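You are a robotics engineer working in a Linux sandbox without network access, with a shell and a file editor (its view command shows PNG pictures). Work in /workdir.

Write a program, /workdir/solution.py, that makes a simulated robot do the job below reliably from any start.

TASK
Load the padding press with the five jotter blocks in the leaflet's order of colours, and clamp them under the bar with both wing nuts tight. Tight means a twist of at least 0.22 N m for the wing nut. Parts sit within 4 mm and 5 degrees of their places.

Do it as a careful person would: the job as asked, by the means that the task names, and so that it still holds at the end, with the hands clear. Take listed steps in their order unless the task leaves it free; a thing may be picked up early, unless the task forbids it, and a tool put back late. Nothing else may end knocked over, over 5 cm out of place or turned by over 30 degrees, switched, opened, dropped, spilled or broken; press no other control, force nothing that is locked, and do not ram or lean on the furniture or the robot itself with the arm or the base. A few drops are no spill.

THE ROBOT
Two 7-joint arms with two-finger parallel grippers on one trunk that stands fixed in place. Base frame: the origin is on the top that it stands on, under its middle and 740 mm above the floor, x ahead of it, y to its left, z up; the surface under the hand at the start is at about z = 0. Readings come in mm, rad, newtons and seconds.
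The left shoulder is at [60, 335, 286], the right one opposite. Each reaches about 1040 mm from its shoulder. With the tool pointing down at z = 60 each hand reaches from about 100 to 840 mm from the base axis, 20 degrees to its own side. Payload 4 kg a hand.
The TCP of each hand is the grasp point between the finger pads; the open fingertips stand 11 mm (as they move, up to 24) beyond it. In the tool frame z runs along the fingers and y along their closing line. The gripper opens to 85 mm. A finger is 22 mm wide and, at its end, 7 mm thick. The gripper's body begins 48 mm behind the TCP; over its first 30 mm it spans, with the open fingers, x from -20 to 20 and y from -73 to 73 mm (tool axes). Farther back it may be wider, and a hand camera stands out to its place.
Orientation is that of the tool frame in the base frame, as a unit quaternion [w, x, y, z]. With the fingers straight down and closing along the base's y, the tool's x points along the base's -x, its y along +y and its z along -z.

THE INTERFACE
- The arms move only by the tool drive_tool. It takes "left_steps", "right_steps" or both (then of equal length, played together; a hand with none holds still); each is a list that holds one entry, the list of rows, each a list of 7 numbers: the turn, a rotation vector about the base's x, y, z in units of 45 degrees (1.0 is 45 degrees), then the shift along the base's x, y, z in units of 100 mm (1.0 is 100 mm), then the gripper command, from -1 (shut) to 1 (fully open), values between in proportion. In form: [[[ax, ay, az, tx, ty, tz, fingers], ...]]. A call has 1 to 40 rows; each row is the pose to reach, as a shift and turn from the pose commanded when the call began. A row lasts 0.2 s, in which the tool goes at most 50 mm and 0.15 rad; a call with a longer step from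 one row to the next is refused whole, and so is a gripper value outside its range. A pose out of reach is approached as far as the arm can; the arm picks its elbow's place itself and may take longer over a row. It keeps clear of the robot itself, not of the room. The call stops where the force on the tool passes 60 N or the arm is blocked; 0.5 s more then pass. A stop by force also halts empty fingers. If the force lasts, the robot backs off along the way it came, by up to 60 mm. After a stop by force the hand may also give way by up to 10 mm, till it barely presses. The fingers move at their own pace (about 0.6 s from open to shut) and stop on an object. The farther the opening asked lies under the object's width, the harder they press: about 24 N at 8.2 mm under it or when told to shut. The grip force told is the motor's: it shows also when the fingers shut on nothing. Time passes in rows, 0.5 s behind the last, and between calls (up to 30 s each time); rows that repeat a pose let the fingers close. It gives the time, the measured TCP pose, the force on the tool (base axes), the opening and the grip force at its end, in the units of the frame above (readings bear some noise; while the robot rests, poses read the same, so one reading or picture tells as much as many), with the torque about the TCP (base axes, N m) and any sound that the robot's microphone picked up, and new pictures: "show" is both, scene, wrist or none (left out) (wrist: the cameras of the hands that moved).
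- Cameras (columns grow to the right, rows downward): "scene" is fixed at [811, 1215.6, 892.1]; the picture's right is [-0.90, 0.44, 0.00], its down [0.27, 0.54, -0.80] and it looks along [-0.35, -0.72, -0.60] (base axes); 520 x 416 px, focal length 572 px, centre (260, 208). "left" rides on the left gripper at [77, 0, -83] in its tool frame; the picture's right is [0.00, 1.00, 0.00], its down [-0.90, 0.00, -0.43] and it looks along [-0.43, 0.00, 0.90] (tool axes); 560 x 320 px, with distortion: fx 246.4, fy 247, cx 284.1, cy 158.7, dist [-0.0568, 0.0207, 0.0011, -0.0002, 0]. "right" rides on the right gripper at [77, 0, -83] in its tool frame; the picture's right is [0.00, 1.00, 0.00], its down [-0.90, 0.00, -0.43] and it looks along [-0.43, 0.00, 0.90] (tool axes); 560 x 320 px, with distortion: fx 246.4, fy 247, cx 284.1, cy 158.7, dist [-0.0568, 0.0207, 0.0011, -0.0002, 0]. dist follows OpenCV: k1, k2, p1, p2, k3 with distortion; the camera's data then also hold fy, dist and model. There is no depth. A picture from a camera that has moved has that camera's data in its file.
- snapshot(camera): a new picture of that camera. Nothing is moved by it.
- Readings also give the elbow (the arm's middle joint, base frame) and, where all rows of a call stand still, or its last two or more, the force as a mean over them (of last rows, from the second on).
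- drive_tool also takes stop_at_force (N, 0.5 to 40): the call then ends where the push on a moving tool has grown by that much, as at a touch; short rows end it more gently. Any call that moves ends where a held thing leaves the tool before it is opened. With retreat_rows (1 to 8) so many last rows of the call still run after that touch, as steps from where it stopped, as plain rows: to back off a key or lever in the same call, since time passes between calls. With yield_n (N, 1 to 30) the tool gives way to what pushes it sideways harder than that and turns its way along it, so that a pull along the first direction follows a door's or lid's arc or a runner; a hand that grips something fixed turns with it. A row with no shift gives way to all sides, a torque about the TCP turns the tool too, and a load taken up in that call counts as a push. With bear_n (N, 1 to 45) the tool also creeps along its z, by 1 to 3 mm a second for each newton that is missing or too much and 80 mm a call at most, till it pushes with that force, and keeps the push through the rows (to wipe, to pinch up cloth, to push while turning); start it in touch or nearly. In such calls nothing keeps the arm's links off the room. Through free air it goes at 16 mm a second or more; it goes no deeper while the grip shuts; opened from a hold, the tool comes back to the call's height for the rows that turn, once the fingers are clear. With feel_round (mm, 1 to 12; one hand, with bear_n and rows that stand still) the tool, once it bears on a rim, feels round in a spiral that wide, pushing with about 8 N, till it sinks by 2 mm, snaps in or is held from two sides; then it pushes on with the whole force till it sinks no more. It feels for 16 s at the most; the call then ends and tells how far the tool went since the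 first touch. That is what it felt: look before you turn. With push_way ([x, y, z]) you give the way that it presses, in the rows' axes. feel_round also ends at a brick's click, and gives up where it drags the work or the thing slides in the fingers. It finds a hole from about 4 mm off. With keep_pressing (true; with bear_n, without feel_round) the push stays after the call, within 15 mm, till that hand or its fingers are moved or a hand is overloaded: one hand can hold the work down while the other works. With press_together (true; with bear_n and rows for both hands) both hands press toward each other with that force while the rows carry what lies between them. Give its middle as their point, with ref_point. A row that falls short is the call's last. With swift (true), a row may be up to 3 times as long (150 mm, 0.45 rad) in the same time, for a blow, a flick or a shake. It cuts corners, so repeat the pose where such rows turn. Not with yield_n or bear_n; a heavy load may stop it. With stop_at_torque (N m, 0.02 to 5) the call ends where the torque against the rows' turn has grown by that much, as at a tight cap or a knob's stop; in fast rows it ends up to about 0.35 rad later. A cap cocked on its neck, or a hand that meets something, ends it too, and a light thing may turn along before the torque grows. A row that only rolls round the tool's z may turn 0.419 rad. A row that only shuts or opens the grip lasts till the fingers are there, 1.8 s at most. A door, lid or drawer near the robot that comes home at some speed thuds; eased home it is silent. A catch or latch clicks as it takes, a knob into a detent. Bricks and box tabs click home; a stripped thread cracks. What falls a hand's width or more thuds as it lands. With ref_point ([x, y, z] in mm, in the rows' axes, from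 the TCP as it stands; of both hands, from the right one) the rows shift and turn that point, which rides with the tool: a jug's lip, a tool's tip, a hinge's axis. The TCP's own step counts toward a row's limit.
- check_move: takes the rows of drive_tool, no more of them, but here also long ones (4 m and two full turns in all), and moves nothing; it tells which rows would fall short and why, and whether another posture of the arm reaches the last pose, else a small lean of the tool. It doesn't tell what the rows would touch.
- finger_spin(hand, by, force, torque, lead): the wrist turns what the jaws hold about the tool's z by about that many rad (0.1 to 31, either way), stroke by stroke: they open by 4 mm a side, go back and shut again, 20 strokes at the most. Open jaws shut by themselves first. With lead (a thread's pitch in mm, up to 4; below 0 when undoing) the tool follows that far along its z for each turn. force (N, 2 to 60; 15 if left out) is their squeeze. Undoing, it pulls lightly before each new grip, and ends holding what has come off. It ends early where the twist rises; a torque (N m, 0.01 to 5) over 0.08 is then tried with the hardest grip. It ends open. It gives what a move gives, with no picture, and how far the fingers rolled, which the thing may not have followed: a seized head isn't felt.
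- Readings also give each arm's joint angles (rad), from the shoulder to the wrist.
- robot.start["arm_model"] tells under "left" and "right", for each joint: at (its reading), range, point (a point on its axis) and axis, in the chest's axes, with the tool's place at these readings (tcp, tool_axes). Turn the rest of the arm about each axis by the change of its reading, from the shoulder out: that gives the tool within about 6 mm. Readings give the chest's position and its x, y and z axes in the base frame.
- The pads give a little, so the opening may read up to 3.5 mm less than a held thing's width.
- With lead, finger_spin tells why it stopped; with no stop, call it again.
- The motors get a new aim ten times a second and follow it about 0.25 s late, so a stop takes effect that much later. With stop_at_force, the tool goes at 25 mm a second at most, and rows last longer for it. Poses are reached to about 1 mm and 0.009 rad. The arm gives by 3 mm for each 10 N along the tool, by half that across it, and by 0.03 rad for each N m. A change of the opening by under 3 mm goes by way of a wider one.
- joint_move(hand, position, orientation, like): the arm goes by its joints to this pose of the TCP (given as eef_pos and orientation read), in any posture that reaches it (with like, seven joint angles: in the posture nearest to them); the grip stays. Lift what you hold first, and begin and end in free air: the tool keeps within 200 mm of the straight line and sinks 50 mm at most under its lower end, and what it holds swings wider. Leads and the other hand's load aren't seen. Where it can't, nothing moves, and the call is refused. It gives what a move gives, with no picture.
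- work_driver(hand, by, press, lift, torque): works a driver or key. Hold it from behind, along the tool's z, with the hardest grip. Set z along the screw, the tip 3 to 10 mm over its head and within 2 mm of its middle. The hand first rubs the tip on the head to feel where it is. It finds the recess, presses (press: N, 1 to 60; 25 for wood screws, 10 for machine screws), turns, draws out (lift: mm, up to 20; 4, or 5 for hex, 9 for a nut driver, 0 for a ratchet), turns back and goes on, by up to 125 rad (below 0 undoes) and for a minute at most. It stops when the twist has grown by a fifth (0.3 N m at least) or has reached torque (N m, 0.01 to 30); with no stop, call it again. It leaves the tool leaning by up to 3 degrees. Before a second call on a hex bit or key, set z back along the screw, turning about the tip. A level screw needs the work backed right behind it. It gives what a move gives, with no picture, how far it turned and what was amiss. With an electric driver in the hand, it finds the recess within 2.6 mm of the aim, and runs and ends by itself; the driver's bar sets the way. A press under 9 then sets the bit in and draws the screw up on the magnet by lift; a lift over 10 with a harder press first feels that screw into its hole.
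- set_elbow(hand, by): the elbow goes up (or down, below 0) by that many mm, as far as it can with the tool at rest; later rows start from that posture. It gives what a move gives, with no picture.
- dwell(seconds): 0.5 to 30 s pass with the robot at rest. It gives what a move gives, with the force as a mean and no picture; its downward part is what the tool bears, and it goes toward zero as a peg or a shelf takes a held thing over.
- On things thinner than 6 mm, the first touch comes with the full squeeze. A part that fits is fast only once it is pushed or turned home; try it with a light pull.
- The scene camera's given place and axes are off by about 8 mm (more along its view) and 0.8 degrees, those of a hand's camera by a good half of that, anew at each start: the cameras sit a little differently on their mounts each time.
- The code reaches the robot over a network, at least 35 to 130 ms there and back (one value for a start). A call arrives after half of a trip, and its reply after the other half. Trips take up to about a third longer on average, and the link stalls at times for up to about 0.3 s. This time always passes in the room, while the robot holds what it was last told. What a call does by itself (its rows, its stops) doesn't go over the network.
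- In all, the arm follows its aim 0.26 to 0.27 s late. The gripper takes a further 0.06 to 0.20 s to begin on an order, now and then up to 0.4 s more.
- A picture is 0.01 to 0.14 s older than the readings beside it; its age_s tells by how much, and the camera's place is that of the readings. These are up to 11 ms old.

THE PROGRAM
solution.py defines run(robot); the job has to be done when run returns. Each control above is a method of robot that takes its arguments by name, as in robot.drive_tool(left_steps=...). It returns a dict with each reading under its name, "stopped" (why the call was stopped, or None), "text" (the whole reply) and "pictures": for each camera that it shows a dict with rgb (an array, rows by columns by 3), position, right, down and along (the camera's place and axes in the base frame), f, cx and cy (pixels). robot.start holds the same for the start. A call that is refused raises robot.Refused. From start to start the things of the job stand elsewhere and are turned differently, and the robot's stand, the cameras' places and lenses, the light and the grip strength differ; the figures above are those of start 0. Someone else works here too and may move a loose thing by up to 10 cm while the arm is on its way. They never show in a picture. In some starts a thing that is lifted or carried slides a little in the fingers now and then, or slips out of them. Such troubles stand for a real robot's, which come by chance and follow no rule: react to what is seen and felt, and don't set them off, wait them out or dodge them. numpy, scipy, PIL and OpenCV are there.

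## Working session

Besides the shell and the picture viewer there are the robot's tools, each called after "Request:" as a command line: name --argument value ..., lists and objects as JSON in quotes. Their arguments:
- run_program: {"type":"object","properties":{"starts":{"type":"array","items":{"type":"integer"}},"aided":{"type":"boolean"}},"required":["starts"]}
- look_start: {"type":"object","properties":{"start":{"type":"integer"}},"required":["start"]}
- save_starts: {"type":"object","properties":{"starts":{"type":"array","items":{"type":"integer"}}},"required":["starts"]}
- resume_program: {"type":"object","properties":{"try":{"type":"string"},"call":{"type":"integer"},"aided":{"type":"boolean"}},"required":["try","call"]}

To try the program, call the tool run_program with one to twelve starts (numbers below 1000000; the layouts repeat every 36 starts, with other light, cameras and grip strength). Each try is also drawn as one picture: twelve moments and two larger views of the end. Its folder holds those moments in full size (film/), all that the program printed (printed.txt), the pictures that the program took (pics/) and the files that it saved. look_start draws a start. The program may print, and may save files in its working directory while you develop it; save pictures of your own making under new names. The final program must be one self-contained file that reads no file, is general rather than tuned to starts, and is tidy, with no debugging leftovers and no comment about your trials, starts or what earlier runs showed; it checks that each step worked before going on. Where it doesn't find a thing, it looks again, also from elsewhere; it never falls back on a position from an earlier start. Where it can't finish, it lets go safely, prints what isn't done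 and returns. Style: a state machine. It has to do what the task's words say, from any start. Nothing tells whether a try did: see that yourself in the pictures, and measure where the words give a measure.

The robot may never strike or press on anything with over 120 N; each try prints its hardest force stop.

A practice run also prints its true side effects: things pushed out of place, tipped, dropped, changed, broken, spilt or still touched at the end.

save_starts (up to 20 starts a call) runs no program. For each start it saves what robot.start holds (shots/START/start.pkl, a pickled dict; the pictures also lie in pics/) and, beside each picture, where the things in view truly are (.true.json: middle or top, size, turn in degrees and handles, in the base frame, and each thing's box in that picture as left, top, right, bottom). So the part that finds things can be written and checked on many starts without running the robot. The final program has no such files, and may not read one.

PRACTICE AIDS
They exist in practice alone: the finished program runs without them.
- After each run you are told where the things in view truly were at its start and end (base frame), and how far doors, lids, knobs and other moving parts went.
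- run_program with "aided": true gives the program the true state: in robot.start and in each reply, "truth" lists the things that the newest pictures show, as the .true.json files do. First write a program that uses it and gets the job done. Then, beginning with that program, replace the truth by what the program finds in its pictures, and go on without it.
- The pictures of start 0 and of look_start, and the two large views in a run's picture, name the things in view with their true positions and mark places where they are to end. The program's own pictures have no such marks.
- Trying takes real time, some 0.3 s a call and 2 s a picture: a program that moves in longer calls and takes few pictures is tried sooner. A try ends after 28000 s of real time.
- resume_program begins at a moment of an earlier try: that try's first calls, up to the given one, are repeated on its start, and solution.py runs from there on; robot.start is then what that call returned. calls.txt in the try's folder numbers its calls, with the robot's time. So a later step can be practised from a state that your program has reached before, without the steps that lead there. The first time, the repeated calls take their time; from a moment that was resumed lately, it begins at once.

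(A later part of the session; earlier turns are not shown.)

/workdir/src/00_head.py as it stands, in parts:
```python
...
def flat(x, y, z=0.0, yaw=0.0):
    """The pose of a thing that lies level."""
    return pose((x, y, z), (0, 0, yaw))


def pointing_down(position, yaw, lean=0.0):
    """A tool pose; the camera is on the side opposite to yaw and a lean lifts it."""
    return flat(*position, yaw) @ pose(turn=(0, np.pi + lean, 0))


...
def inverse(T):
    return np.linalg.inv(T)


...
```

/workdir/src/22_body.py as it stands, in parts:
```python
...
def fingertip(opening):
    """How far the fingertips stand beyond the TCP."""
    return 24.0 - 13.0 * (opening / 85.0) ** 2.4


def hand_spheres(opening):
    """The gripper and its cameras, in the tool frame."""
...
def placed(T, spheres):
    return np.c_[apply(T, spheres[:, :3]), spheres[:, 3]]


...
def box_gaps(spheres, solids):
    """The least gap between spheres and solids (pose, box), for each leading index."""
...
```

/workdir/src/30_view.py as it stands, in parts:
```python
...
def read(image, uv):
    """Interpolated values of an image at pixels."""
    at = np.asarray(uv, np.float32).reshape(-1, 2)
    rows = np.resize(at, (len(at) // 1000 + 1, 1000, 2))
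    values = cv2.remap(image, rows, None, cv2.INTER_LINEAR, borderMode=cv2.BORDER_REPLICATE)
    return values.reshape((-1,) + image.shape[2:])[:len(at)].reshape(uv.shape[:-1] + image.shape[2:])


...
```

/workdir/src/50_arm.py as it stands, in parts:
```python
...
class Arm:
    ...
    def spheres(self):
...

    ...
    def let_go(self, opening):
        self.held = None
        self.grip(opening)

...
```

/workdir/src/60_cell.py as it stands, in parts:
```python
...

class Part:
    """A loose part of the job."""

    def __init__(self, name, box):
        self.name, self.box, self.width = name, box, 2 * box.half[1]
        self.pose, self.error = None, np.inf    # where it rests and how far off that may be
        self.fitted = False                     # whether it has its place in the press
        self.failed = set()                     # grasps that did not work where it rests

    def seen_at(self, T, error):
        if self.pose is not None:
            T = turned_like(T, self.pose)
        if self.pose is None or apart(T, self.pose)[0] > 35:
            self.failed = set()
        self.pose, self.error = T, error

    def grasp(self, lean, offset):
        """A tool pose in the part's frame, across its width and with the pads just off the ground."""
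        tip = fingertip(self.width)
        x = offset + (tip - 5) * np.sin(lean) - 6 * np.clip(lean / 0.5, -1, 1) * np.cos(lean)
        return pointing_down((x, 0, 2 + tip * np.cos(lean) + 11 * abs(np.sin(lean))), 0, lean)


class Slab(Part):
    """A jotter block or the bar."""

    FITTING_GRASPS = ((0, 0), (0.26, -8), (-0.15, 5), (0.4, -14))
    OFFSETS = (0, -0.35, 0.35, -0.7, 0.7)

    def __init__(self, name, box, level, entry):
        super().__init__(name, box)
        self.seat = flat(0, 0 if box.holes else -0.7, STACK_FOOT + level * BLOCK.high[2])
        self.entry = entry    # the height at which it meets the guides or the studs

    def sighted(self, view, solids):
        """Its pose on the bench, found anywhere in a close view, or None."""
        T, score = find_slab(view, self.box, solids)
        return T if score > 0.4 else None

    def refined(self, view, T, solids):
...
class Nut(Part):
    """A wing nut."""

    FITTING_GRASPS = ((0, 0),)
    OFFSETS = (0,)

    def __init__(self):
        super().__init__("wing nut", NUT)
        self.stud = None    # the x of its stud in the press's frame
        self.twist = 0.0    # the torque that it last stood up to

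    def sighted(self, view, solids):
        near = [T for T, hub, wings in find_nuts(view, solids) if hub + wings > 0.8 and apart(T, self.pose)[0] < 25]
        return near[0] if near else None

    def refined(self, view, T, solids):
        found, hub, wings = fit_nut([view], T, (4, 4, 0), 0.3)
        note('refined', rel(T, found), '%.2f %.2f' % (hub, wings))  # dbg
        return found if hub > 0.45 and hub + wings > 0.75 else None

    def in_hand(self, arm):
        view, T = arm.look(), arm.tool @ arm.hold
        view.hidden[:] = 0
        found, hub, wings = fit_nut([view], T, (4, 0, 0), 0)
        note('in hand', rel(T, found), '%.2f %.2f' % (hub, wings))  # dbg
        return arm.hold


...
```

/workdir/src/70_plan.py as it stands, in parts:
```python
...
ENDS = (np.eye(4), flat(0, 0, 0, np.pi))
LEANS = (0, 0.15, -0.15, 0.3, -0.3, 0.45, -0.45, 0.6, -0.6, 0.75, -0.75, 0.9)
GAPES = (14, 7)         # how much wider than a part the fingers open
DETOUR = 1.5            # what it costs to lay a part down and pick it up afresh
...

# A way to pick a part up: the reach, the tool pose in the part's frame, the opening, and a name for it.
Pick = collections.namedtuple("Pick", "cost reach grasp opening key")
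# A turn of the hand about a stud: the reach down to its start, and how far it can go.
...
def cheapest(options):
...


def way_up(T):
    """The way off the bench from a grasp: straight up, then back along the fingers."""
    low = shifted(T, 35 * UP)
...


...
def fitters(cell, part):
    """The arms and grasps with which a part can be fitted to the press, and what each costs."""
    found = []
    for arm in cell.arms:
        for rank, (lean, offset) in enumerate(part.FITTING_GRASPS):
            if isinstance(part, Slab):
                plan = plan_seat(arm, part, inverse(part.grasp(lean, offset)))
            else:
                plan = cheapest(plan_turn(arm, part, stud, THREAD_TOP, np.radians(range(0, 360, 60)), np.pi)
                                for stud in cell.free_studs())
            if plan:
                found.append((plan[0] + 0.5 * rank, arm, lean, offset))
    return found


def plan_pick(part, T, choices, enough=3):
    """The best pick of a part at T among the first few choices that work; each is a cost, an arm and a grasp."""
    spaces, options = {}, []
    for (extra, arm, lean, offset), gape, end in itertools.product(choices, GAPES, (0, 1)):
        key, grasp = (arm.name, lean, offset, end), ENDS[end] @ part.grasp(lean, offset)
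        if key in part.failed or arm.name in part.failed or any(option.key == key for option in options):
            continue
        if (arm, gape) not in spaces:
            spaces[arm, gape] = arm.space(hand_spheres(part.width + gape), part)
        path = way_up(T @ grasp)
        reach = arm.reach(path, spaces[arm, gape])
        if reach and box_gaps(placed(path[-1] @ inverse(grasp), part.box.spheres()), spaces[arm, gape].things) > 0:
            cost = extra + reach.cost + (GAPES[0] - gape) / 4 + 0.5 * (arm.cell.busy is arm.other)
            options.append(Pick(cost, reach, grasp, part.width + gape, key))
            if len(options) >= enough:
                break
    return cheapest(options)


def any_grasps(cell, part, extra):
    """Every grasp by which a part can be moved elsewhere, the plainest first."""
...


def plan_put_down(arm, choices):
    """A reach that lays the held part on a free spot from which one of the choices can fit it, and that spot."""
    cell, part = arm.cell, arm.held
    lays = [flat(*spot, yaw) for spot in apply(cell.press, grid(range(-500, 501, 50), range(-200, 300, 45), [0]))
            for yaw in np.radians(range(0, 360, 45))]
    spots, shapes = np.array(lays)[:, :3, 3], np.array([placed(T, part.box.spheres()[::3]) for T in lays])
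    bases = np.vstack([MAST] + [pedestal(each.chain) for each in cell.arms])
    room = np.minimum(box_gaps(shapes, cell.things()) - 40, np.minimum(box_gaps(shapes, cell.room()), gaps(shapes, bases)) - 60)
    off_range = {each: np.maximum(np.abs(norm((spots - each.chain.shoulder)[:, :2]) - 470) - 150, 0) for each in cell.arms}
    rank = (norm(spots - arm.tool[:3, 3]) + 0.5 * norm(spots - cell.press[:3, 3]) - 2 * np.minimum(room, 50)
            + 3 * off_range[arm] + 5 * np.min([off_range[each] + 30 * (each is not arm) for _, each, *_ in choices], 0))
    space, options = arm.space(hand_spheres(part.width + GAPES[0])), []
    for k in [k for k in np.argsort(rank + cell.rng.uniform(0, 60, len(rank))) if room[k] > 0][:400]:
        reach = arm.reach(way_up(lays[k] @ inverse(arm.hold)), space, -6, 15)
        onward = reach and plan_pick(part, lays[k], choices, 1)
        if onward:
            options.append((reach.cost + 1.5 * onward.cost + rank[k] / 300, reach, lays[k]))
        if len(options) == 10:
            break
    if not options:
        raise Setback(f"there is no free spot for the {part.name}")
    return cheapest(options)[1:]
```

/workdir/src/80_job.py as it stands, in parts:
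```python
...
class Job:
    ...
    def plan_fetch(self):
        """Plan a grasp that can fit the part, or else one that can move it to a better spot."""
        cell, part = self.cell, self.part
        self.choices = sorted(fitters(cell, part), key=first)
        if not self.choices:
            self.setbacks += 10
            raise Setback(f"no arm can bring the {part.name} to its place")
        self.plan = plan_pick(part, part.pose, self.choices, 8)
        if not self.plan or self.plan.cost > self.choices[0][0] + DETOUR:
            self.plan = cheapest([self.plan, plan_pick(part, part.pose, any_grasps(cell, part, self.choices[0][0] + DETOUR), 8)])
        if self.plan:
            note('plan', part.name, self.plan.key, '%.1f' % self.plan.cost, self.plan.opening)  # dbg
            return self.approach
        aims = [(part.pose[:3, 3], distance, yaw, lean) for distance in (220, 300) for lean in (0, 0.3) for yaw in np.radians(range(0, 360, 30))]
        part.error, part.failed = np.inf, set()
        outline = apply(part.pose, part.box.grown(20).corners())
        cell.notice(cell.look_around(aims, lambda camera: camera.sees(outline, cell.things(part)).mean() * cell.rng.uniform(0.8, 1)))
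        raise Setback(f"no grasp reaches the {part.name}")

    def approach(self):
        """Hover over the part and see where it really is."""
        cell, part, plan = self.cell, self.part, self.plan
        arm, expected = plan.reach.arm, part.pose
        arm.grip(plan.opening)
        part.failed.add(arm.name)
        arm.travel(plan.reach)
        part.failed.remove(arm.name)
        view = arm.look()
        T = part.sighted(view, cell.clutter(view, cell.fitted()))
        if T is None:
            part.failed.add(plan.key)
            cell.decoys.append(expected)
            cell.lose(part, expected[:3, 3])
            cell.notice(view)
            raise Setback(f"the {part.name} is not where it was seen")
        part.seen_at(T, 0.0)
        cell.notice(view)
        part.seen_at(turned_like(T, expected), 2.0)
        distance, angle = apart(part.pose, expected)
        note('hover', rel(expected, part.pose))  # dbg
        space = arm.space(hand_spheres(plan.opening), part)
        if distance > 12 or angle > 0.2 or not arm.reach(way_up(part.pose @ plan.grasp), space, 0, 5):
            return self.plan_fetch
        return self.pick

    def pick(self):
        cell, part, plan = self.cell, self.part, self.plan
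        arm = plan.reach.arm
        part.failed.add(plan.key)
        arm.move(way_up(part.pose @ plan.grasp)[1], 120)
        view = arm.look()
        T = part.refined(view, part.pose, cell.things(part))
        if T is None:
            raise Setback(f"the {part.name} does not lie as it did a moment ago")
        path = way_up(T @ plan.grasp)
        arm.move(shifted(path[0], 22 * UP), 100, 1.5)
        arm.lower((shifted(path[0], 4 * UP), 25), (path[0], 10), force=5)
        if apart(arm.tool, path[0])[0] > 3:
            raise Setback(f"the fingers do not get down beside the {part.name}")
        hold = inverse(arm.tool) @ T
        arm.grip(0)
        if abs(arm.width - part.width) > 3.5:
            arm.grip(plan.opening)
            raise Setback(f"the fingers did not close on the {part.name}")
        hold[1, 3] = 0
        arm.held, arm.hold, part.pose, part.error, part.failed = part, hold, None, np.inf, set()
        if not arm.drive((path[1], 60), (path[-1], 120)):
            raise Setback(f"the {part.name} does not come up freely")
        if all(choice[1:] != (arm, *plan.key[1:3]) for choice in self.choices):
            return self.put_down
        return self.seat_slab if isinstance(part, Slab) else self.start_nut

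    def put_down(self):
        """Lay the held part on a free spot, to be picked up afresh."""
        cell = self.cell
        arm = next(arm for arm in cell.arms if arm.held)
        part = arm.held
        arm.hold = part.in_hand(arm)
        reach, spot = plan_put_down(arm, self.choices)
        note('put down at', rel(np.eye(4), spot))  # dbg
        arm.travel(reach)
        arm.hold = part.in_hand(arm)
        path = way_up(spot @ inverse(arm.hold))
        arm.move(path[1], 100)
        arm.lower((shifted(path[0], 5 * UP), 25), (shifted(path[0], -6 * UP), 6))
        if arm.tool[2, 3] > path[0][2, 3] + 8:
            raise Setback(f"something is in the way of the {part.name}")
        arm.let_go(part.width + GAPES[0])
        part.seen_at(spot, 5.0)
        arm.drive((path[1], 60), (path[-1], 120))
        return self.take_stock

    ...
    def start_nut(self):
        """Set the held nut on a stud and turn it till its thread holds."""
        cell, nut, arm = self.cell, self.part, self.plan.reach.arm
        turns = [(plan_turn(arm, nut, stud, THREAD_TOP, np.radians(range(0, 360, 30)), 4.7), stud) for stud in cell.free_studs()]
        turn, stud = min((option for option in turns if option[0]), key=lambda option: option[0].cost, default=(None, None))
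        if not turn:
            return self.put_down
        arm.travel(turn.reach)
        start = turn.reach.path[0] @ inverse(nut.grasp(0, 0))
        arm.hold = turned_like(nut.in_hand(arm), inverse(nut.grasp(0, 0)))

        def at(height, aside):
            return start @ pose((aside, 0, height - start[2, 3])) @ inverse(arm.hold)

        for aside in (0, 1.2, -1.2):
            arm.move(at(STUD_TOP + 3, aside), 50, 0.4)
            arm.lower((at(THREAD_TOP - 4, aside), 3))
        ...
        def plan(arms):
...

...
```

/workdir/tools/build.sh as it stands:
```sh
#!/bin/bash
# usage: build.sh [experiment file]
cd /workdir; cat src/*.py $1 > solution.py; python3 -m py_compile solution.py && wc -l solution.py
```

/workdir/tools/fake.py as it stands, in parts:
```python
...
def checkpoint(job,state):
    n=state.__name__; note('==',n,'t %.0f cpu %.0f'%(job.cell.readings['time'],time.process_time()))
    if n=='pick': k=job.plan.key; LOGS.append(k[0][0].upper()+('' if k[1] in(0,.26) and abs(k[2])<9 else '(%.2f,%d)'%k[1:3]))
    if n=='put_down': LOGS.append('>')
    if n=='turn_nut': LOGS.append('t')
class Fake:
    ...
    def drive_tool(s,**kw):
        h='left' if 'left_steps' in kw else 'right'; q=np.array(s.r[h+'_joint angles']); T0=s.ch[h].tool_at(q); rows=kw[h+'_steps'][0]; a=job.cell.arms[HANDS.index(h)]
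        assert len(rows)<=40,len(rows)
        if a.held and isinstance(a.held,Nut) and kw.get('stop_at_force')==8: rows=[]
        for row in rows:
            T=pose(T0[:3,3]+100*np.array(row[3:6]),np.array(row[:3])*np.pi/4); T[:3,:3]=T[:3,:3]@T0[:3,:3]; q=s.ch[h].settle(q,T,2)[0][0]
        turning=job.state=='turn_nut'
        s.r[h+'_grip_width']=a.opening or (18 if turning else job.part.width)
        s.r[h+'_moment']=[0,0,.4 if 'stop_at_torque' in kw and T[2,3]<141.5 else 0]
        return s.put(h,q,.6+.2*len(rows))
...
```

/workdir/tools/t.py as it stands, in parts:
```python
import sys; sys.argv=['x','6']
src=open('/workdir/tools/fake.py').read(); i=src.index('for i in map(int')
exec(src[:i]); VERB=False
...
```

```bash
cd /workdir; python3 - <<'E'
def sub(f,a,b,n=1):
    s=open(f).read(); assert a in s,(f,a); open(f,'w').write(s.replace(a,b,n))
f='src/60_cell.py'
sub(f,'class Part:','''# How a hand meets a part: its lean about the closing line, its place along the part, its turn from square.
Grasp = collections.namedtuple("Grasp", "lean offset skew", defaults=(0, 0, 0))


class Part:''')
s=open(f).read(); i=s.index('    def grasp(self'); j=s.index('class Slab')
s=s[:i]+'''    def span(self, grasp):
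        """The part's width between the pads."""
        return self.width if abs(grasp.skew) < 1 else 2 * self.box.half[0]

    def tool_for(self, grasp):
        """The tool's pose in the part's frame, with the pads just off the ground."""
        tip, sin, cos = fingertip(self.span(grasp)), np.sin(grasp.lean), np.cos(grasp.lean)
        x = grasp.offset + (tip - 5) * sin - 6 * np.clip(grasp.lean / 0.5, -1, 1) * cos
        return flat(0, 0, 0, grasp.skew) @ pointing_down((x, 0, 2 + tip * cos + 11 * abs(sin)), 0, grasp.lean)


'''+s[j:]
open(f,'w').write(s)
sub(f,'''    FITTING_GRASPS = ((0, 0), (0.26, -8), (-0.15, 5), (0.4, -14))
    OFFSETS = (0, -0.35, 0.35, -0.7, 0.7)
''','''    FITTING_GRASPS = (Grasp(), Grasp(0.26, -8), Grasp(-0.15, 5), Grasp(0.4, -14))
''')
sub(f,'''meets the guides or the studs
''','''meets the guides or the studs

    def grasps(self):
        """All grasps, each with its cost."""
        return [(abs(lean) + 1.5 * abs(share), Grasp(lean, share * self.box.half[0]))
                for lean in LEANS for share in (0, -0.35, 0.35, -0.7, 0.7)]
''')
sub(f,'''    FITTING_GRASPS = ((0, 0),)
    OFFSETS = (0,)
''','''    FITTING_GRASPS = (Grasp(),)
''')
sub(f,'''last stood up to
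''','''last stood up to

    def grasps(self):
        return [(abs(lean) + 0.8 * abs(skew), Grasp(lean, 0, skew)) for lean in LEANS for skew in (0, -0.35, 0.35, np.pi / 2)]
''')
sub(f,'defaults=(0, 0, 0))\n','defaults=(0, 0, 0))\nLEANS = (0, 0.15, -0.15, 0.3, -0.3, 0.45, -0.45, 0.6, -0.6, 0.75, -0.75, 0.9)\n')
f='src/70_plan.py'
sub(f,'LEANS = (0, 0.15, -0.15, 0.3, -0.3, 0.45, -0.45, 0.6, -0.6, 0.75, -0.75, 0.9)\n','')
sub(f,'''# A way to pick a part up: the reach, the tool pose in the part's frame, the opening, and a name for it.
Pick = collections.namedtuple("Pick", "cost reach grasp opening key")''','''# A way to pick a part up: the reach, the tool's pose in the part's frame, the opening, and arm, grasp and end.
Pick = collections.namedtuple("Pick", "cost reach tool opening key")''')
sub(f,'for rank, (lean, offset) in','for rank, grasp in'); sub(f,'inverse(part.grasp(lean, offset))','inverse(part.tool_for(grasp))'); sub(f,'0.5 * rank, arm, lean, offset))','0.5 * rank, arm, grasp))')
s=open(f).read(); i=s.index('def plan_pick'); j=s.index('def plan_put_down')
s=s[:i]+'''def plan_pick(part, T, choices, enough):
    """The best pick of a part at T among the first few choices that work; each is a cost, an arm and a grasp."""
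    spaces, options = {}, {}
    for (extra, arm, grasp), gape, end in itertools.product(sorted(choices, key=first), GAPES, (0, 1)):
        key, opening = (arm, grasp, end), part.span(grasp) + gape
        if key in options or key in part.failed or arm in part.failed:
            continue
        if (arm, opening) not in spaces:
            spaces[arm, opening] = arm.space(hand_spheres(opening), part)
        space, tool = spaces[arm, opening], ENDS[end] @ part.tool_for(grasp)
        path = way_up(T @ tool)
        reach = arm.reach(path, space)
        if reach and box_gaps(placed(path[-1] @ inverse(tool), part.box.spheres()), space.things) > 0:
            cost = extra + reach.cost + (GAPES[0] - gape) / 4 + 0.5 * (arm.cell.busy is arm.other)
            options[key] = Pick(cost, reach, tool, opening, key)
            if len(options) >= enough:
                break
    return cheapest(options.values())


'''+s[j:]
s=s.replace('hand_spheres(part.width + GAPES[0])','hand_spheres(arm.width + GAPES[0])').replace('for _, each, *_ in choices','for _, each, _ in choices')
open(f,'w').write(s)
f='src/80_job.py'
sub(f,'''        self.choices = sorted(fitters(cell, part), key=first)
''','''        self.choices = fitters(cell, part)
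''')
sub(f,'''        if not self.plan or self.plan.cost > self.choices[0][0] + DETOUR:
            self.plan = cheapest([self.plan, plan_pick(part, part.pose, any_grasps(cell, part, self.choices[0][0] + DETOUR), 8)])
''','''        detour = cheapest(self.choices)[0] + DETOUR
        if not self.plan or self.plan.cost > detour:
            others = [(detour + cost, arm, grasp) for cost, grasp in part.grasps() for arm in cell.arms]
            self.plan = cheapest([self.plan, plan_pick(part, part.pose, others, 8)])
''')
s=open(f).read()
s=s.replace('plan.grasp','plan.tool').replace('nut.grasp(0, 0)','nut.tool_for(Grasp())').replace('part.failed.add(arm.name)','part.failed.add(arm)').replace('part.failed.remove(arm.name)','part.failed.remove(arm)')
s=s.replace("abs(arm.width - part.width) > 3.5","abs(arm.width - part.span(plan.key[1])) > 3.5").replace("choice[1:] != (arm, *plan.key[1:3])","choice[1:] != plan.key[:2]")
s=s.replace("part.name, self.plan.key, ","part.name, self.plan.key[0].name, *self.plan.key[1], self.plan.key[2], ").replace("arm.let_go(part.width + GAPES[0])","arm.let_go(arm.width + GAPES[0])")
open(f,'w').write(s)
sub('tools/fake.py',"LOGS.append(k[0][0].upper()+('' if k[1] in(0,.26) and abs(k[2])<9 else '(%.2f,%d)'%k[1:3]))","LOGS.append(k[0].name[0].upper()+('' if k[1] in (Grasp(),Grasp(.26,-8)) else '(%.2f,%d,%.1f)'%k[1]))")
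sub('tools/fake.py',"else job.part.width)","else job.part.span(job.plan.key[1]))")
E
export OMP_NUM_THREADS=1 OPENBLAS_NUM_THREADS=1; (timeout 560 python3 tools/fake.py 11 25 > /tmp/f1 2>&1 & timeout 560 python3 tools/fake.py 34 27 > /tmp/f2 2>&1; wait); cat /tmp/f1 /tmp/f2 | cut -c1-250; tools/build.sh exp/debug.py
```

```text
11 LLLLLLL(-0.75,0,0.3)>LtR(-0.15,0,-0.3)>Rtt t458 cpu58 
25 RR(-0.30,0,0.0)>RRRLLRtR(-0.30,0,-0.3)>Rtt t475 cpu68 
34 LLR(-0.15,5,0.0)LLLL(-0.30,0,0.3)>LtL>Rtt t497 cpu47 
27 LLLLLLL(-0.75,0,0.0)>LtR(-0.15,0,0.0)>Rtt t475 cpu41 
1922 solution.py
```

```bash
cd /workdir && ls && wc -l src/*.py exp/debug.py solution.py && cat tools/build.sh && ls runs | tail -5
```

```text
__pycache__
exp
old
pics
runs
shots
solution.py
src
start0
tools
view
   102 src/00_head.py
    83 src/10_parts.py
    86 src/20_chain.py
   148 src/22_body.py
   155 src/30_view.py
    81 src/35_fit.py
    96 src/40_find.py
    31 src/42_slab.py
    75 src/44_nut.py
   198 src/50_arm.py
   251 src/60_cell.py
   125 src/70_plan.py
   438 src/80_job.py
    53 exp/debug.py
  1922 solution.py
  3844 total
#!/bin/bash
# usage: build.sh [experiment file]
cd /workdir; cat src/*.py $1 > solution.py; python3 -m py_compile solution.py && wc -l solution.py
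012_start0
013_start0
014_start0
015_start0
016_start0
```

```bash
cd /workdir && cat src/00_head.py src/10_parts.py src/20_chain.py src/22_body.py
```

```text
"""Load the padding press with five jotter blocks and clamp them with the bar and two wing nuts.

Lengths are in mm, angles in rad, forces in N.  A pose is a 4 x 4 matrix in the base frame.
"""
import collections
import copy
import functools
import itertools

import cv2
import numpy as np
from scipy import ndimage
from scipy.optimize import least_squares
from scipy.spatial.transform import Rotation

HANDS = ("left", "right")
UP = np.array([0.0, 0.0, 1.0])


# ---------------------------------------------------------------- poses

def pose(position=(0, 0, 0), turn=(0, 0, 0)):
    """A pose from a position and a rotation vector."""
    T = np.eye(4)
    T[:3, :3] = Rotation.from_rotvec(turn).as_matrix()
    T[:3, 3] = position
    return T


def flat(x, y, z=0.0, yaw=0.0):
    """The pose of a thing that lies level."""
    return pose((x, y, z), (0, 0, yaw))


def pointing_down(position, yaw, lean=0.0):
    """A tool pose; the camera is on the side opposite to yaw and a lean lifts it."""
    return flat(*position, yaw) @ pose(turn=(0, np.pi + lean, 0))


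def shifted(T, shift):
    T = T.copy()
    T[:3, 3] += shift
    return T


def apply(T, points):
    return np.asarray(points, float) @ T[:3, :3].T + T[:3, 3]


def inverse(T):
    return np.linalg.inv(T)


def yaw_of(T):
    return np.arctan2(T[1, 0], T[0, 0])


def tilt_of(T):
    return np.arccos(np.clip(T[2, 2], -1, 1))


def turn_between(A, B):
    """The rotation vector, in base axes, that takes pose A to pose B."""
    return Rotation.from_matrix(B[:3, :3] @ A[:3, :3].T).as_rotvec()


def apart(A, B):
    """The distance and the angle between two poses."""
    return norm(A[:3, 3] - B[:3, 3]), norm(turn_between(A, B))


def turned_like(T, other):
    """A two-ended thing's pose, taken the way round that is nearer to another pose."""
    return T if T[:3, 0] @ other[:3, 0] >= 0 else T @ flat(0, 0, 0, np.pi)


def wrap(angle, period=2 * np.pi):
    return (angle + period / 2) % period - period / 2


def norm(v):
    return np.linalg.norm(v, axis=-1)


def unit(v):
    return v / np.maximum(norm(v), 1e-9)[..., None]


def first(option):
    return option[0]


def grid(*axes):
    return np.array(list(itertools.product(*axes)), float)


def spins(axis, angles):
    """Rotation matrices about one unit axis."""
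    K = np.cross(np.eye(3), axis)
    s, c = np.sin(angles)[:, None, None], np.cos(angles)[:, None, None]
    return np.eye(3) + s * K + (1 - c) * (K @ K)


# ---------------------------------------------------------------- the things of the job

class Box:
    """A box in a thing's own frame, from its lowest to its highest corner."""

    def __init__(self, low, high, colour=None, holes=()):
        self.low, self.high = np.minimum(low, high) * 1.0, np.maximum(low, high) * 1.0
        self.middle, self.half = (self.low + self.high) / 2, (self.high - self.low) / 2
        self.colour, self.holes = colour, holes

    def corners(self):
        return grid(*zip(self.low, self.high))

    def grown(self, by):
        return Box(self.low - by, self.high + by)

    def spheres(self):
        """Spheres that fill a flat box."""
        radius = self.half[2] + 3
        spans = [np.linspace(6 - half, half - 6, int(half / 8) + 1) for half in self.half[:2]]
        return np.c_[grid(*spans, [self.middle[2]], [radius])]

    def distance(self, points):
        d = np.abs(points - self.middle) - self.half
        return norm(np.maximum(d, 0)) + np.minimum(d.max(-1), 0)

    def entry(self, eye, ways):
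        """How far along each way from the eye the box is met; infinite where it is missed."""
        ways = np.where(np.abs(ways) < 1e-9, 1e-9, ways)
        a, b = (self.low - eye) / ways, (self.high - eye) / ways
        near, far = np.minimum(a, b).max(-1), np.maximum(a, b).min(-1)
        return np.where((near < far) & (far > 0), near, np.inf)

    @functools.lru_cache(maxsize=None)
    def edges(self, step):
        """Points along the edges, each with the edge's direction and its two faces' normals."""
        found = []
        for k in range(3):
            i, j = (k + 1) % 3, (k + 2) % 3
            count = max(int(2 * self.half[k] / step), 1)
            for si, sj in grid((-1, 1), (-1, 1)):
                first, second = si * np.eye(3)[i], sj * np.eye(3)[j]
                for t in (np.arange(count) + 0.5) / count * 2 - 1:
                    offset = (first + second + t * np.eye(3)[k]) * self.half
                    found.append((self.middle + offset, np.eye(3)[k], first, second))
        for (x, radius), angle in itertools.product(self.holes, np.radians(range(0, 360, 18))):
            out = np.array([np.cos(angle), np.sin(angle), 0])
            found.append(((x, 0, self.high[2]) + radius * out, np.cross(UP, out), UP, -out))
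        return np.array(found)


# A loose part's frame lies in the middle of its underside, x along its length.
BLOCK = Box((-55, -27.5, 0), (55, 27.5, 16))
BAR = Box((-100, -24, 0), (100, 24, 18), "brown", holes=[(-80, 5.3), (80, 5.3)])
NUT = Box((-20.5, -9, 0), (20.5, 9, 22))
HUB_TOP, HUB_RADIUS, BORE_RADIUS, PITCH = 10.3, 8.3, 4.1, 1.25
WING = np.array([(7.0, 10.3), (12.5, 21.5), (18.7, 21.5), (20.5, 16.0), (10.0, 2.5)])

# The press's frame lies on the bench under its middle; the guides are on its +y side.
PLATE_TOP, GUIDE_TOP, STUD_TOP, STUD_X = 16.0, 94.0, 126.0, 80.0
STACK_FOOT, BAR_TOP, THREAD_TOP = 18.0, 116.0, 122.5
PLATE = Box((-110, -55, 0), (110, 60, PLATE_TOP), "tan")
GUIDES = [Box((s * x0, y0, PLATE_TOP), (s * 66, y1, GUIDE_TOP), "brown")
          for s in (-1, 1) for x0, y0, y1 in ((34, 28.5, 40.4), (56.5, 4, 30))]
STUDS = [Box((s * STUD_X - 4, -4, PLATE_TOP), (s * STUD_X + 4, 4, STUD_TOP)) for s in (-1, 1)]
PRESS = [PLATE] + GUIDES + STUDS

# Where things may lie and where the arms may go, in the press's frame.
BENCH = Box((-640, -315, -40), (640, 420, 0))
WALLS = [Box((-2000, 505, -900), (2000, 1500, 2000)), Box((750, -2000, -900), (1800, 2000, 2000)),
         Box((-2000, -400, -900), (-820, 2000, 300)), Box((-620, 380, 0), (-320, 525, 30)),
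         Box((470, 380, 0), (570, 525, 190))]
LEVEL = Box((-2000, -2000, -100), (2000, 2000, 0))

# The leaflet's frame lies on the bench under the middle of the sheet's lower edge.
SHEET_POSE = pose((0, 0, 6), (np.radians(60), 0, 0))
SHEET = Box((-210, -6, -5), (210, 297, 0))
LEAFLET_ZONE = Box((-400, 30, 0), (400, 525, 268))
LEAFLET_FOOT = Box((-210, 70, 0), (210, 195, 120))
PANELS = grid((188, 55), (-160, -80, 0, 80, 160))[:, ::-1]
STEP_ICONS = [(-55, 254), (25, 254), (105, 254), (185, 254), (-135, 123)]


# ---------------------------------------------------------------- arm kinematics

class Chain:
    """Forward and inverse kinematics of one arm, from the robot's own arm model."""

    def __init__(self, model, chest):
        self.limits = np.array(model["range"], float)
        self.points = np.array(model["point"] + [model["tcp"]], float) + chest
        self.axes = unit(np.array(model["axis"] + model["tool_axes"], float))
        for j in range(6, -1, -1):
            R = spins(self.axes[j], np.array([-model["at"][j]]))[0]
            self.points[j + 1:] = (self.points[j + 1:] - self.points[j]) @ R.T + self.points[j]
            self.axes[j + 1:] = self.axes[j + 1:] @ R.T
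        self.tool = self.axes[7:].T
        self.signs = np.sign(self.axes[:7, 1] + self.axes[:7, 2])
        self.shoulder = np.r_[self.points[0, :2], self.points[1, 2]]
        self.upper, self.fore, self.hand = np.diff(self.points[[1, 3, 5, 7], 2])

    def forward(self, Q):
        """Joint points (the last is the TCP), joint axes and tool rotations for rows of angles."""
        Q = np.atleast_2d(Q)
        R = np.tile(np.eye(3), (len(Q), 1, 1))
        points, axes = [np.tile(self.points[0], (len(Q), 1))], []
        for j in range(7):
            axes.append(R @ self.axes[j])
            R = R @ spins(self.axes[j], Q[:, j])
            points.append(points[-1] + R @ (self.points[j + 1] - self.points[j]))
        return np.stack(points, 1), np.stack(axes, 1), R @ self.tool

    def tool_at(self, q):
        points, _, R = self.forward(q)
        return pose(points[0, 7], Rotation.from_matrix(R[0]).as_rotvec())

    def settle(self, Q, T, rounds=5):
        """The postures nearest to Q that put the tool at T, and which of them do."""
        Q = np.atleast_2d(Q).copy()
        for _ in range(rounds):
            points, axes, R = self.forward(Q)
            turn = Rotation.from_matrix(T[:3, :3] @ R.transpose(0, 2, 1)).as_rotvec()
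            error = np.c_[(T[:3, 3] - points[:, 7]) / 300, turn]
            J = np.concatenate([np.cross(axes, points[:, 7:] - points[:, :7]) / 300, axes], 2)
            damped = J.transpose(0, 2, 1) @ J + 1e-4 * np.eye(6)
            Q += np.clip((J @ np.linalg.solve(damped, error[..., None]))[..., 0], -0.4, 0.4)
        return Q, (norm(error) < 0.003) & (self.slack(Q) > 0.04)

    def folded(self, turn, lean, roll):
        """A posture with the tool downward and near the shoulder; the farther back the lean, the nearer."""
        bend = 1.4 - 0.9 * lean
        return np.r_[turn, np.array([lean, 0, bend, 0, np.pi - lean - bend]) * self.signs[1:6], roll]

    def slack(self, Q):
        """How far the joint nearest to its end is from it."""
        return np.minimum(Q - self.limits[:, 0], self.limits[:, 1] - Q).min(-1)

    def postures(self, T, swivels=np.radians([0, -20, 20, -40, 40, -60, 60, -80, 80])):
        """Postures with the elbow up that reach T, and how far each one's elbow is swung aside."""
        reach = T[:3, 3] - self.hand * T[:3, 2] - self.shoulder
        d = norm(reach)
        cos_elbow = (d * d - self.upper ** 2 - self.fore ** 2) / (2 * self.upper * self.fore)
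        if not np.cos(self.limits[3, 1]) < cos_elbow < 0.97:
            return np.zeros((0, 7)), np.zeros(0)
        along = reach / d
        side = unit(np.cross(UP, along))
        a = (d * d + self.upper ** 2 - self.fore ** 2) / (2 * d)
        out = np.outer(np.cos(swivels), np.cross(along, side)) + np.outer(np.sin(swivels), side)
        z = (a * along + np.sqrt(self.upper ** 2 - a * a) * out) / self.upper
        y = np.cross(out, along)
        upper = np.stack([np.cross(y, z), y, z], 2)
        elbow = np.full(len(z), np.arccos(cos_elbow))
        wrist = (upper @ spins(np.eye(3)[1], elbow)).transpose(0, 2, 1) @ T[:3, :3] @ self.tool.T
        Q = [np.c_[self.ball_joint(upper, s), elbow, self.ball_joint(wrist, 1)] for s in (1, -1)]
        Q, swing = np.vstack(Q) * self.signs, np.abs(np.tile(swivels, 2))
        keep = (np.abs(Q[:, 2]) < 2.2) & (self.slack(Q) > -0.1)
        if not keep.any():
            return Q[keep], swing[keep]
        Q, good = self.settle(Q[keep], T)
        return Q[good], swing[keep][good]

    @staticmethod
    def ball_joint(R, sign):
        """The z-y-z angles of rotations, with a middle angle of the given sign."""
        first = np.arctan2(sign * R[:, 1, 2], sign * R[:, 0, 2])
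        last = np.arctan2(sign * R[:, 2, 1], -sign * R[:, 2, 0])
        return np.c_[first, sign * np.arccos(np.clip(R[:, 2, 2], -1, 1)), last]


# ---------------------------------------------------------------- the robot's shape and the room

def beads(start, end, radius, count):
    """A row of spheres (x, y, z, radius)."""
    return np.c_[np.linspace(start, end, count), np.full(count, radius)]


MAST = np.vstack([[(0, 0, 25, 56), (0, 0, 70, 45), (-115, 0, 870, 90)],
                  beads((-80, 0, 110), (60, 0, 110), 33, 6), beads((0, 0, 130), (-155, 0, 770), 24, 22)])
# Spheres along an arm: the joint point that each follows, its share of the way to the next, its radius.
LINKS = np.array([(1, .3, 52), (1, .65, 50), (2, 0, 50), (2, .35, 50), (2, .7, 52), (3, 0, 62),
                  (3, .35, 50), (3, .65, 46), (4, 0, 44), (4, .5, 44), (5, 0, 52), (5, .35, 46), (5, .7, 44)])


def fingertip(opening):
    """How far the fingertips stand beyond the TCP."""
    return 24.0 - 13.0 * (opening / 85.0) ** 2.4


def hand_spheres(opening):
    """The gripper and its cameras, in the tool frame."""
    y, z = opening / 2, fingertip(opening)
    finger = np.array([(-6, y + 3, z - 5, 5.5), (6, y + 3, z - 5, 5.5), (-4, y + 5, z - 16, 8),
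                       (4, y + 5, z - 16, 8), (0, y + 11, z - 33, 14), (0, y + 10, z - 54, 20),
                       (0, 32 + y / 2, -66, 21), (0, 18, -70, 24), (80, 8, -94, 25), (48, 22, -165, 27)])
    body = [(0, 0, -105, 42), (0, 0, -145, 42), (52, 0, -122, 20)]
    return np.vstack([finger, finger * (1, -1, 1, 1), body])


def placed(T, spheres):
    return np.c_[apply(T, spheres[:, :3]), spheres[:, 3]]


def arm_spheres(chain, Q, hand):
    """The moving part of an arm for rows of joint angles."""
    points, _, R = chain.forward(Q)
    first = LINKS[:, 0].astype(int)
    links = points[:, first] + LINKS[:, 1, None] * (points[:, first + 1] - points[:, first])
    centres = np.concatenate([links, hand[:, :3] @ R.transpose(0, 2, 1) + points[:, 7:]], 1)
    radii = np.broadcast_to(np.r_[LINKS[:, 2], hand[:, 3]], centres.shape[:2])
    return np.dstack([centres, radii])


def pedestal(chain):
    return np.vstack([beads(chain.shoulder * (1, 1, 0.1), chain.shoulder * (1, 1, 0.85), 52, 6), [*chain.shoulder, 62]])


def gaps(a, b):
    """The least gap between two sets of spheres, for each leading index."""
    squares = ((a[..., :3] ** 2).sum(-1)[..., None] + (b[..., :3] ** 2).sum(-1)[..., None, :]
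               - 2 * a[..., :3] @ np.swapaxes(b[..., :3], -1, -2))
    return (np.sqrt(np.maximum(squares, 0)) - a[..., 3, None] - b[..., None, :, 3]).min((-1, -2))


def box_gaps(spheres, solids):
    """The least gap between spheres and solids (pose, box), for each leading index."""
    least = np.full(spheres.shape[:-2], np.inf)
    for T, box in solids:
        local = (spheres[..., :3] - T[:3, 3]) @ T[:3, :3]
        least = np.minimum(least, (box.distance(local) - spheres[..., 3]).min(-1))
    return least


def between(way, step):
    """Postures along a way, at most a step apart."""
    return np.vstack([np.linspace(a, b, int(np.abs(b - a).max() / step) + 2) for a, b in zip(way, way[1:])])


class Space:
    """The room that one arm has, and ways through it."""

    def __init__(self, chain, hand, robot_parts, room, things):
        self.chain, self.hand, self.robot_parts, self.room, self.things = chain, hand, robot_parts, room, things
        self.pedestal = pedestal(chain)

    def gaps(self, Q):
        """For rows of joint angles, the least gap to the robot and the room, and that to the things."""
        spheres = arm_spheres(self.chain, Q, self.hand)
        wrist_on = spheres[:, len(LINKS) - 3:]
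        wide = [gaps(wrist_on, self.pedestal), gaps(wrist_on, spheres[:, :4]),
                gaps(spheres, self.robot_parts), box_gaps(spheres, self.room)]
        return np.minimum.reduce(wide), box_gaps(spheres, self.things)

    def clearance(self, Q):
        wide, close = self.gaps(Q)
        return np.minimum(wide, close - 8)

    def route(self, start, goal, rng):
        """Postures to pass from start to goal, with a wide berth if there is such a way; or None."""
        ends = np.array([start, goal])
        at_ends = self.clearance(ends) - 2
        upright = min(0.75, -self.chain.forward(ends)[2][:, 2, 2].max() - 0.05)
        for margin, samples in ((22, 120), (10, 500)):
            def free_part(a, b):
                Q = between([a, b], 0.035)
                needed = np.minimum((at_ends + margin * norm(Q[:, None] - ends)).min(1), margin)
                free = (self.clearance(Q) >= needed) & (-self.chain.forward(Q)[2][:, 2, 2] >= upright)
                return Q if free.all() else Q[:free.argmin()], free.all()

            way = grow_trees(start, goal, free_part, itertools.islice(self.samples(ends, rng), samples))
            if way:
                return shortened(way, free_part)[1:]
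        return None

    def samples(self, ends, rng):
        """Postures with the tool downward: above the two ends and folded at first, then ever farther afield."""
        tools = [self.chain.tool_at(q) for q in ends]
        for rise, near in itertools.product((70, 160), (0, 1)):
            yield self.chain.settle(ends[near], shifted(tools[near], rise * UP))[0][0]
        for lean, near in itertools.product((-0.2, -0.55), (0, 1)):
            yield self.chain.folded(ends[near, 0], lean, ends[near, 6])
        for attempt in range(3000):
            if attempt % 5 == 4:
                yield self.chain.folded(*rng.uniform((-3, -0.7, -3), (3, 0.1, 3)))
            spread, near = min(attempt / 80, 1.0), attempt // 2 % 2
            position = tools[near][:3, 3] + (tools[1 - near] - tools[near])[:3, 3] * rng.uniform(0, spread)
            position += rng.normal(0, 40 + 170 * spread, 3) * (1, 1, 0) + UP * rng.uniform(0, 100 + 250 * spread)
            yaw = yaw_of(tools[near]) + np.pi + rng.normal(0, 0.4 + 1.6 * spread)
            Q, _ = self.chain.postures(pointing_down(position, yaw, rng.normal(0, 0.2)), rng.normal(0, 0.5, 2))
            if len(Q):
                yield Q[norm(Q - ends[near]).argmin()]


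def grow_trees(start, goal, free_part, samples):
    """Grow ways from both ends toward the samples till they meet."""
    def extend(tree, target):
        way = min(tree, key=lambda way: norm((way[-1] - target) * (2, 2, 1, 1.5, 0.7, 0.7, 0.4)))
        Q, whole = free_part(way[-1], target)
        if whole or len(Q) > 4:
            tree.append(way + [target if whole else Q[-3]])
        return whole

    trees = [[[start]], [[goal]]]
    for count, sample in enumerate(itertools.chain([start], samples), 1):
        extend(trees[count % 2], sample)
        if extend(trees[1 - count % 2], trees[count % 2][-1][-1]):
            return trees[0][-1] + trees[1][-1][-2::-1]
    return None


def shortened(way, free_part):
    """The way without the postures that can be cut across."""
    kept, k = [way[0]], 0
    while k < len(way) - 1:
        k = next((j for j in range(len(way) - 1, k + 1, -1) if free_part(way[k], way[j])[1]), k + 1)
        kept.append(way[k])
    return kept
```

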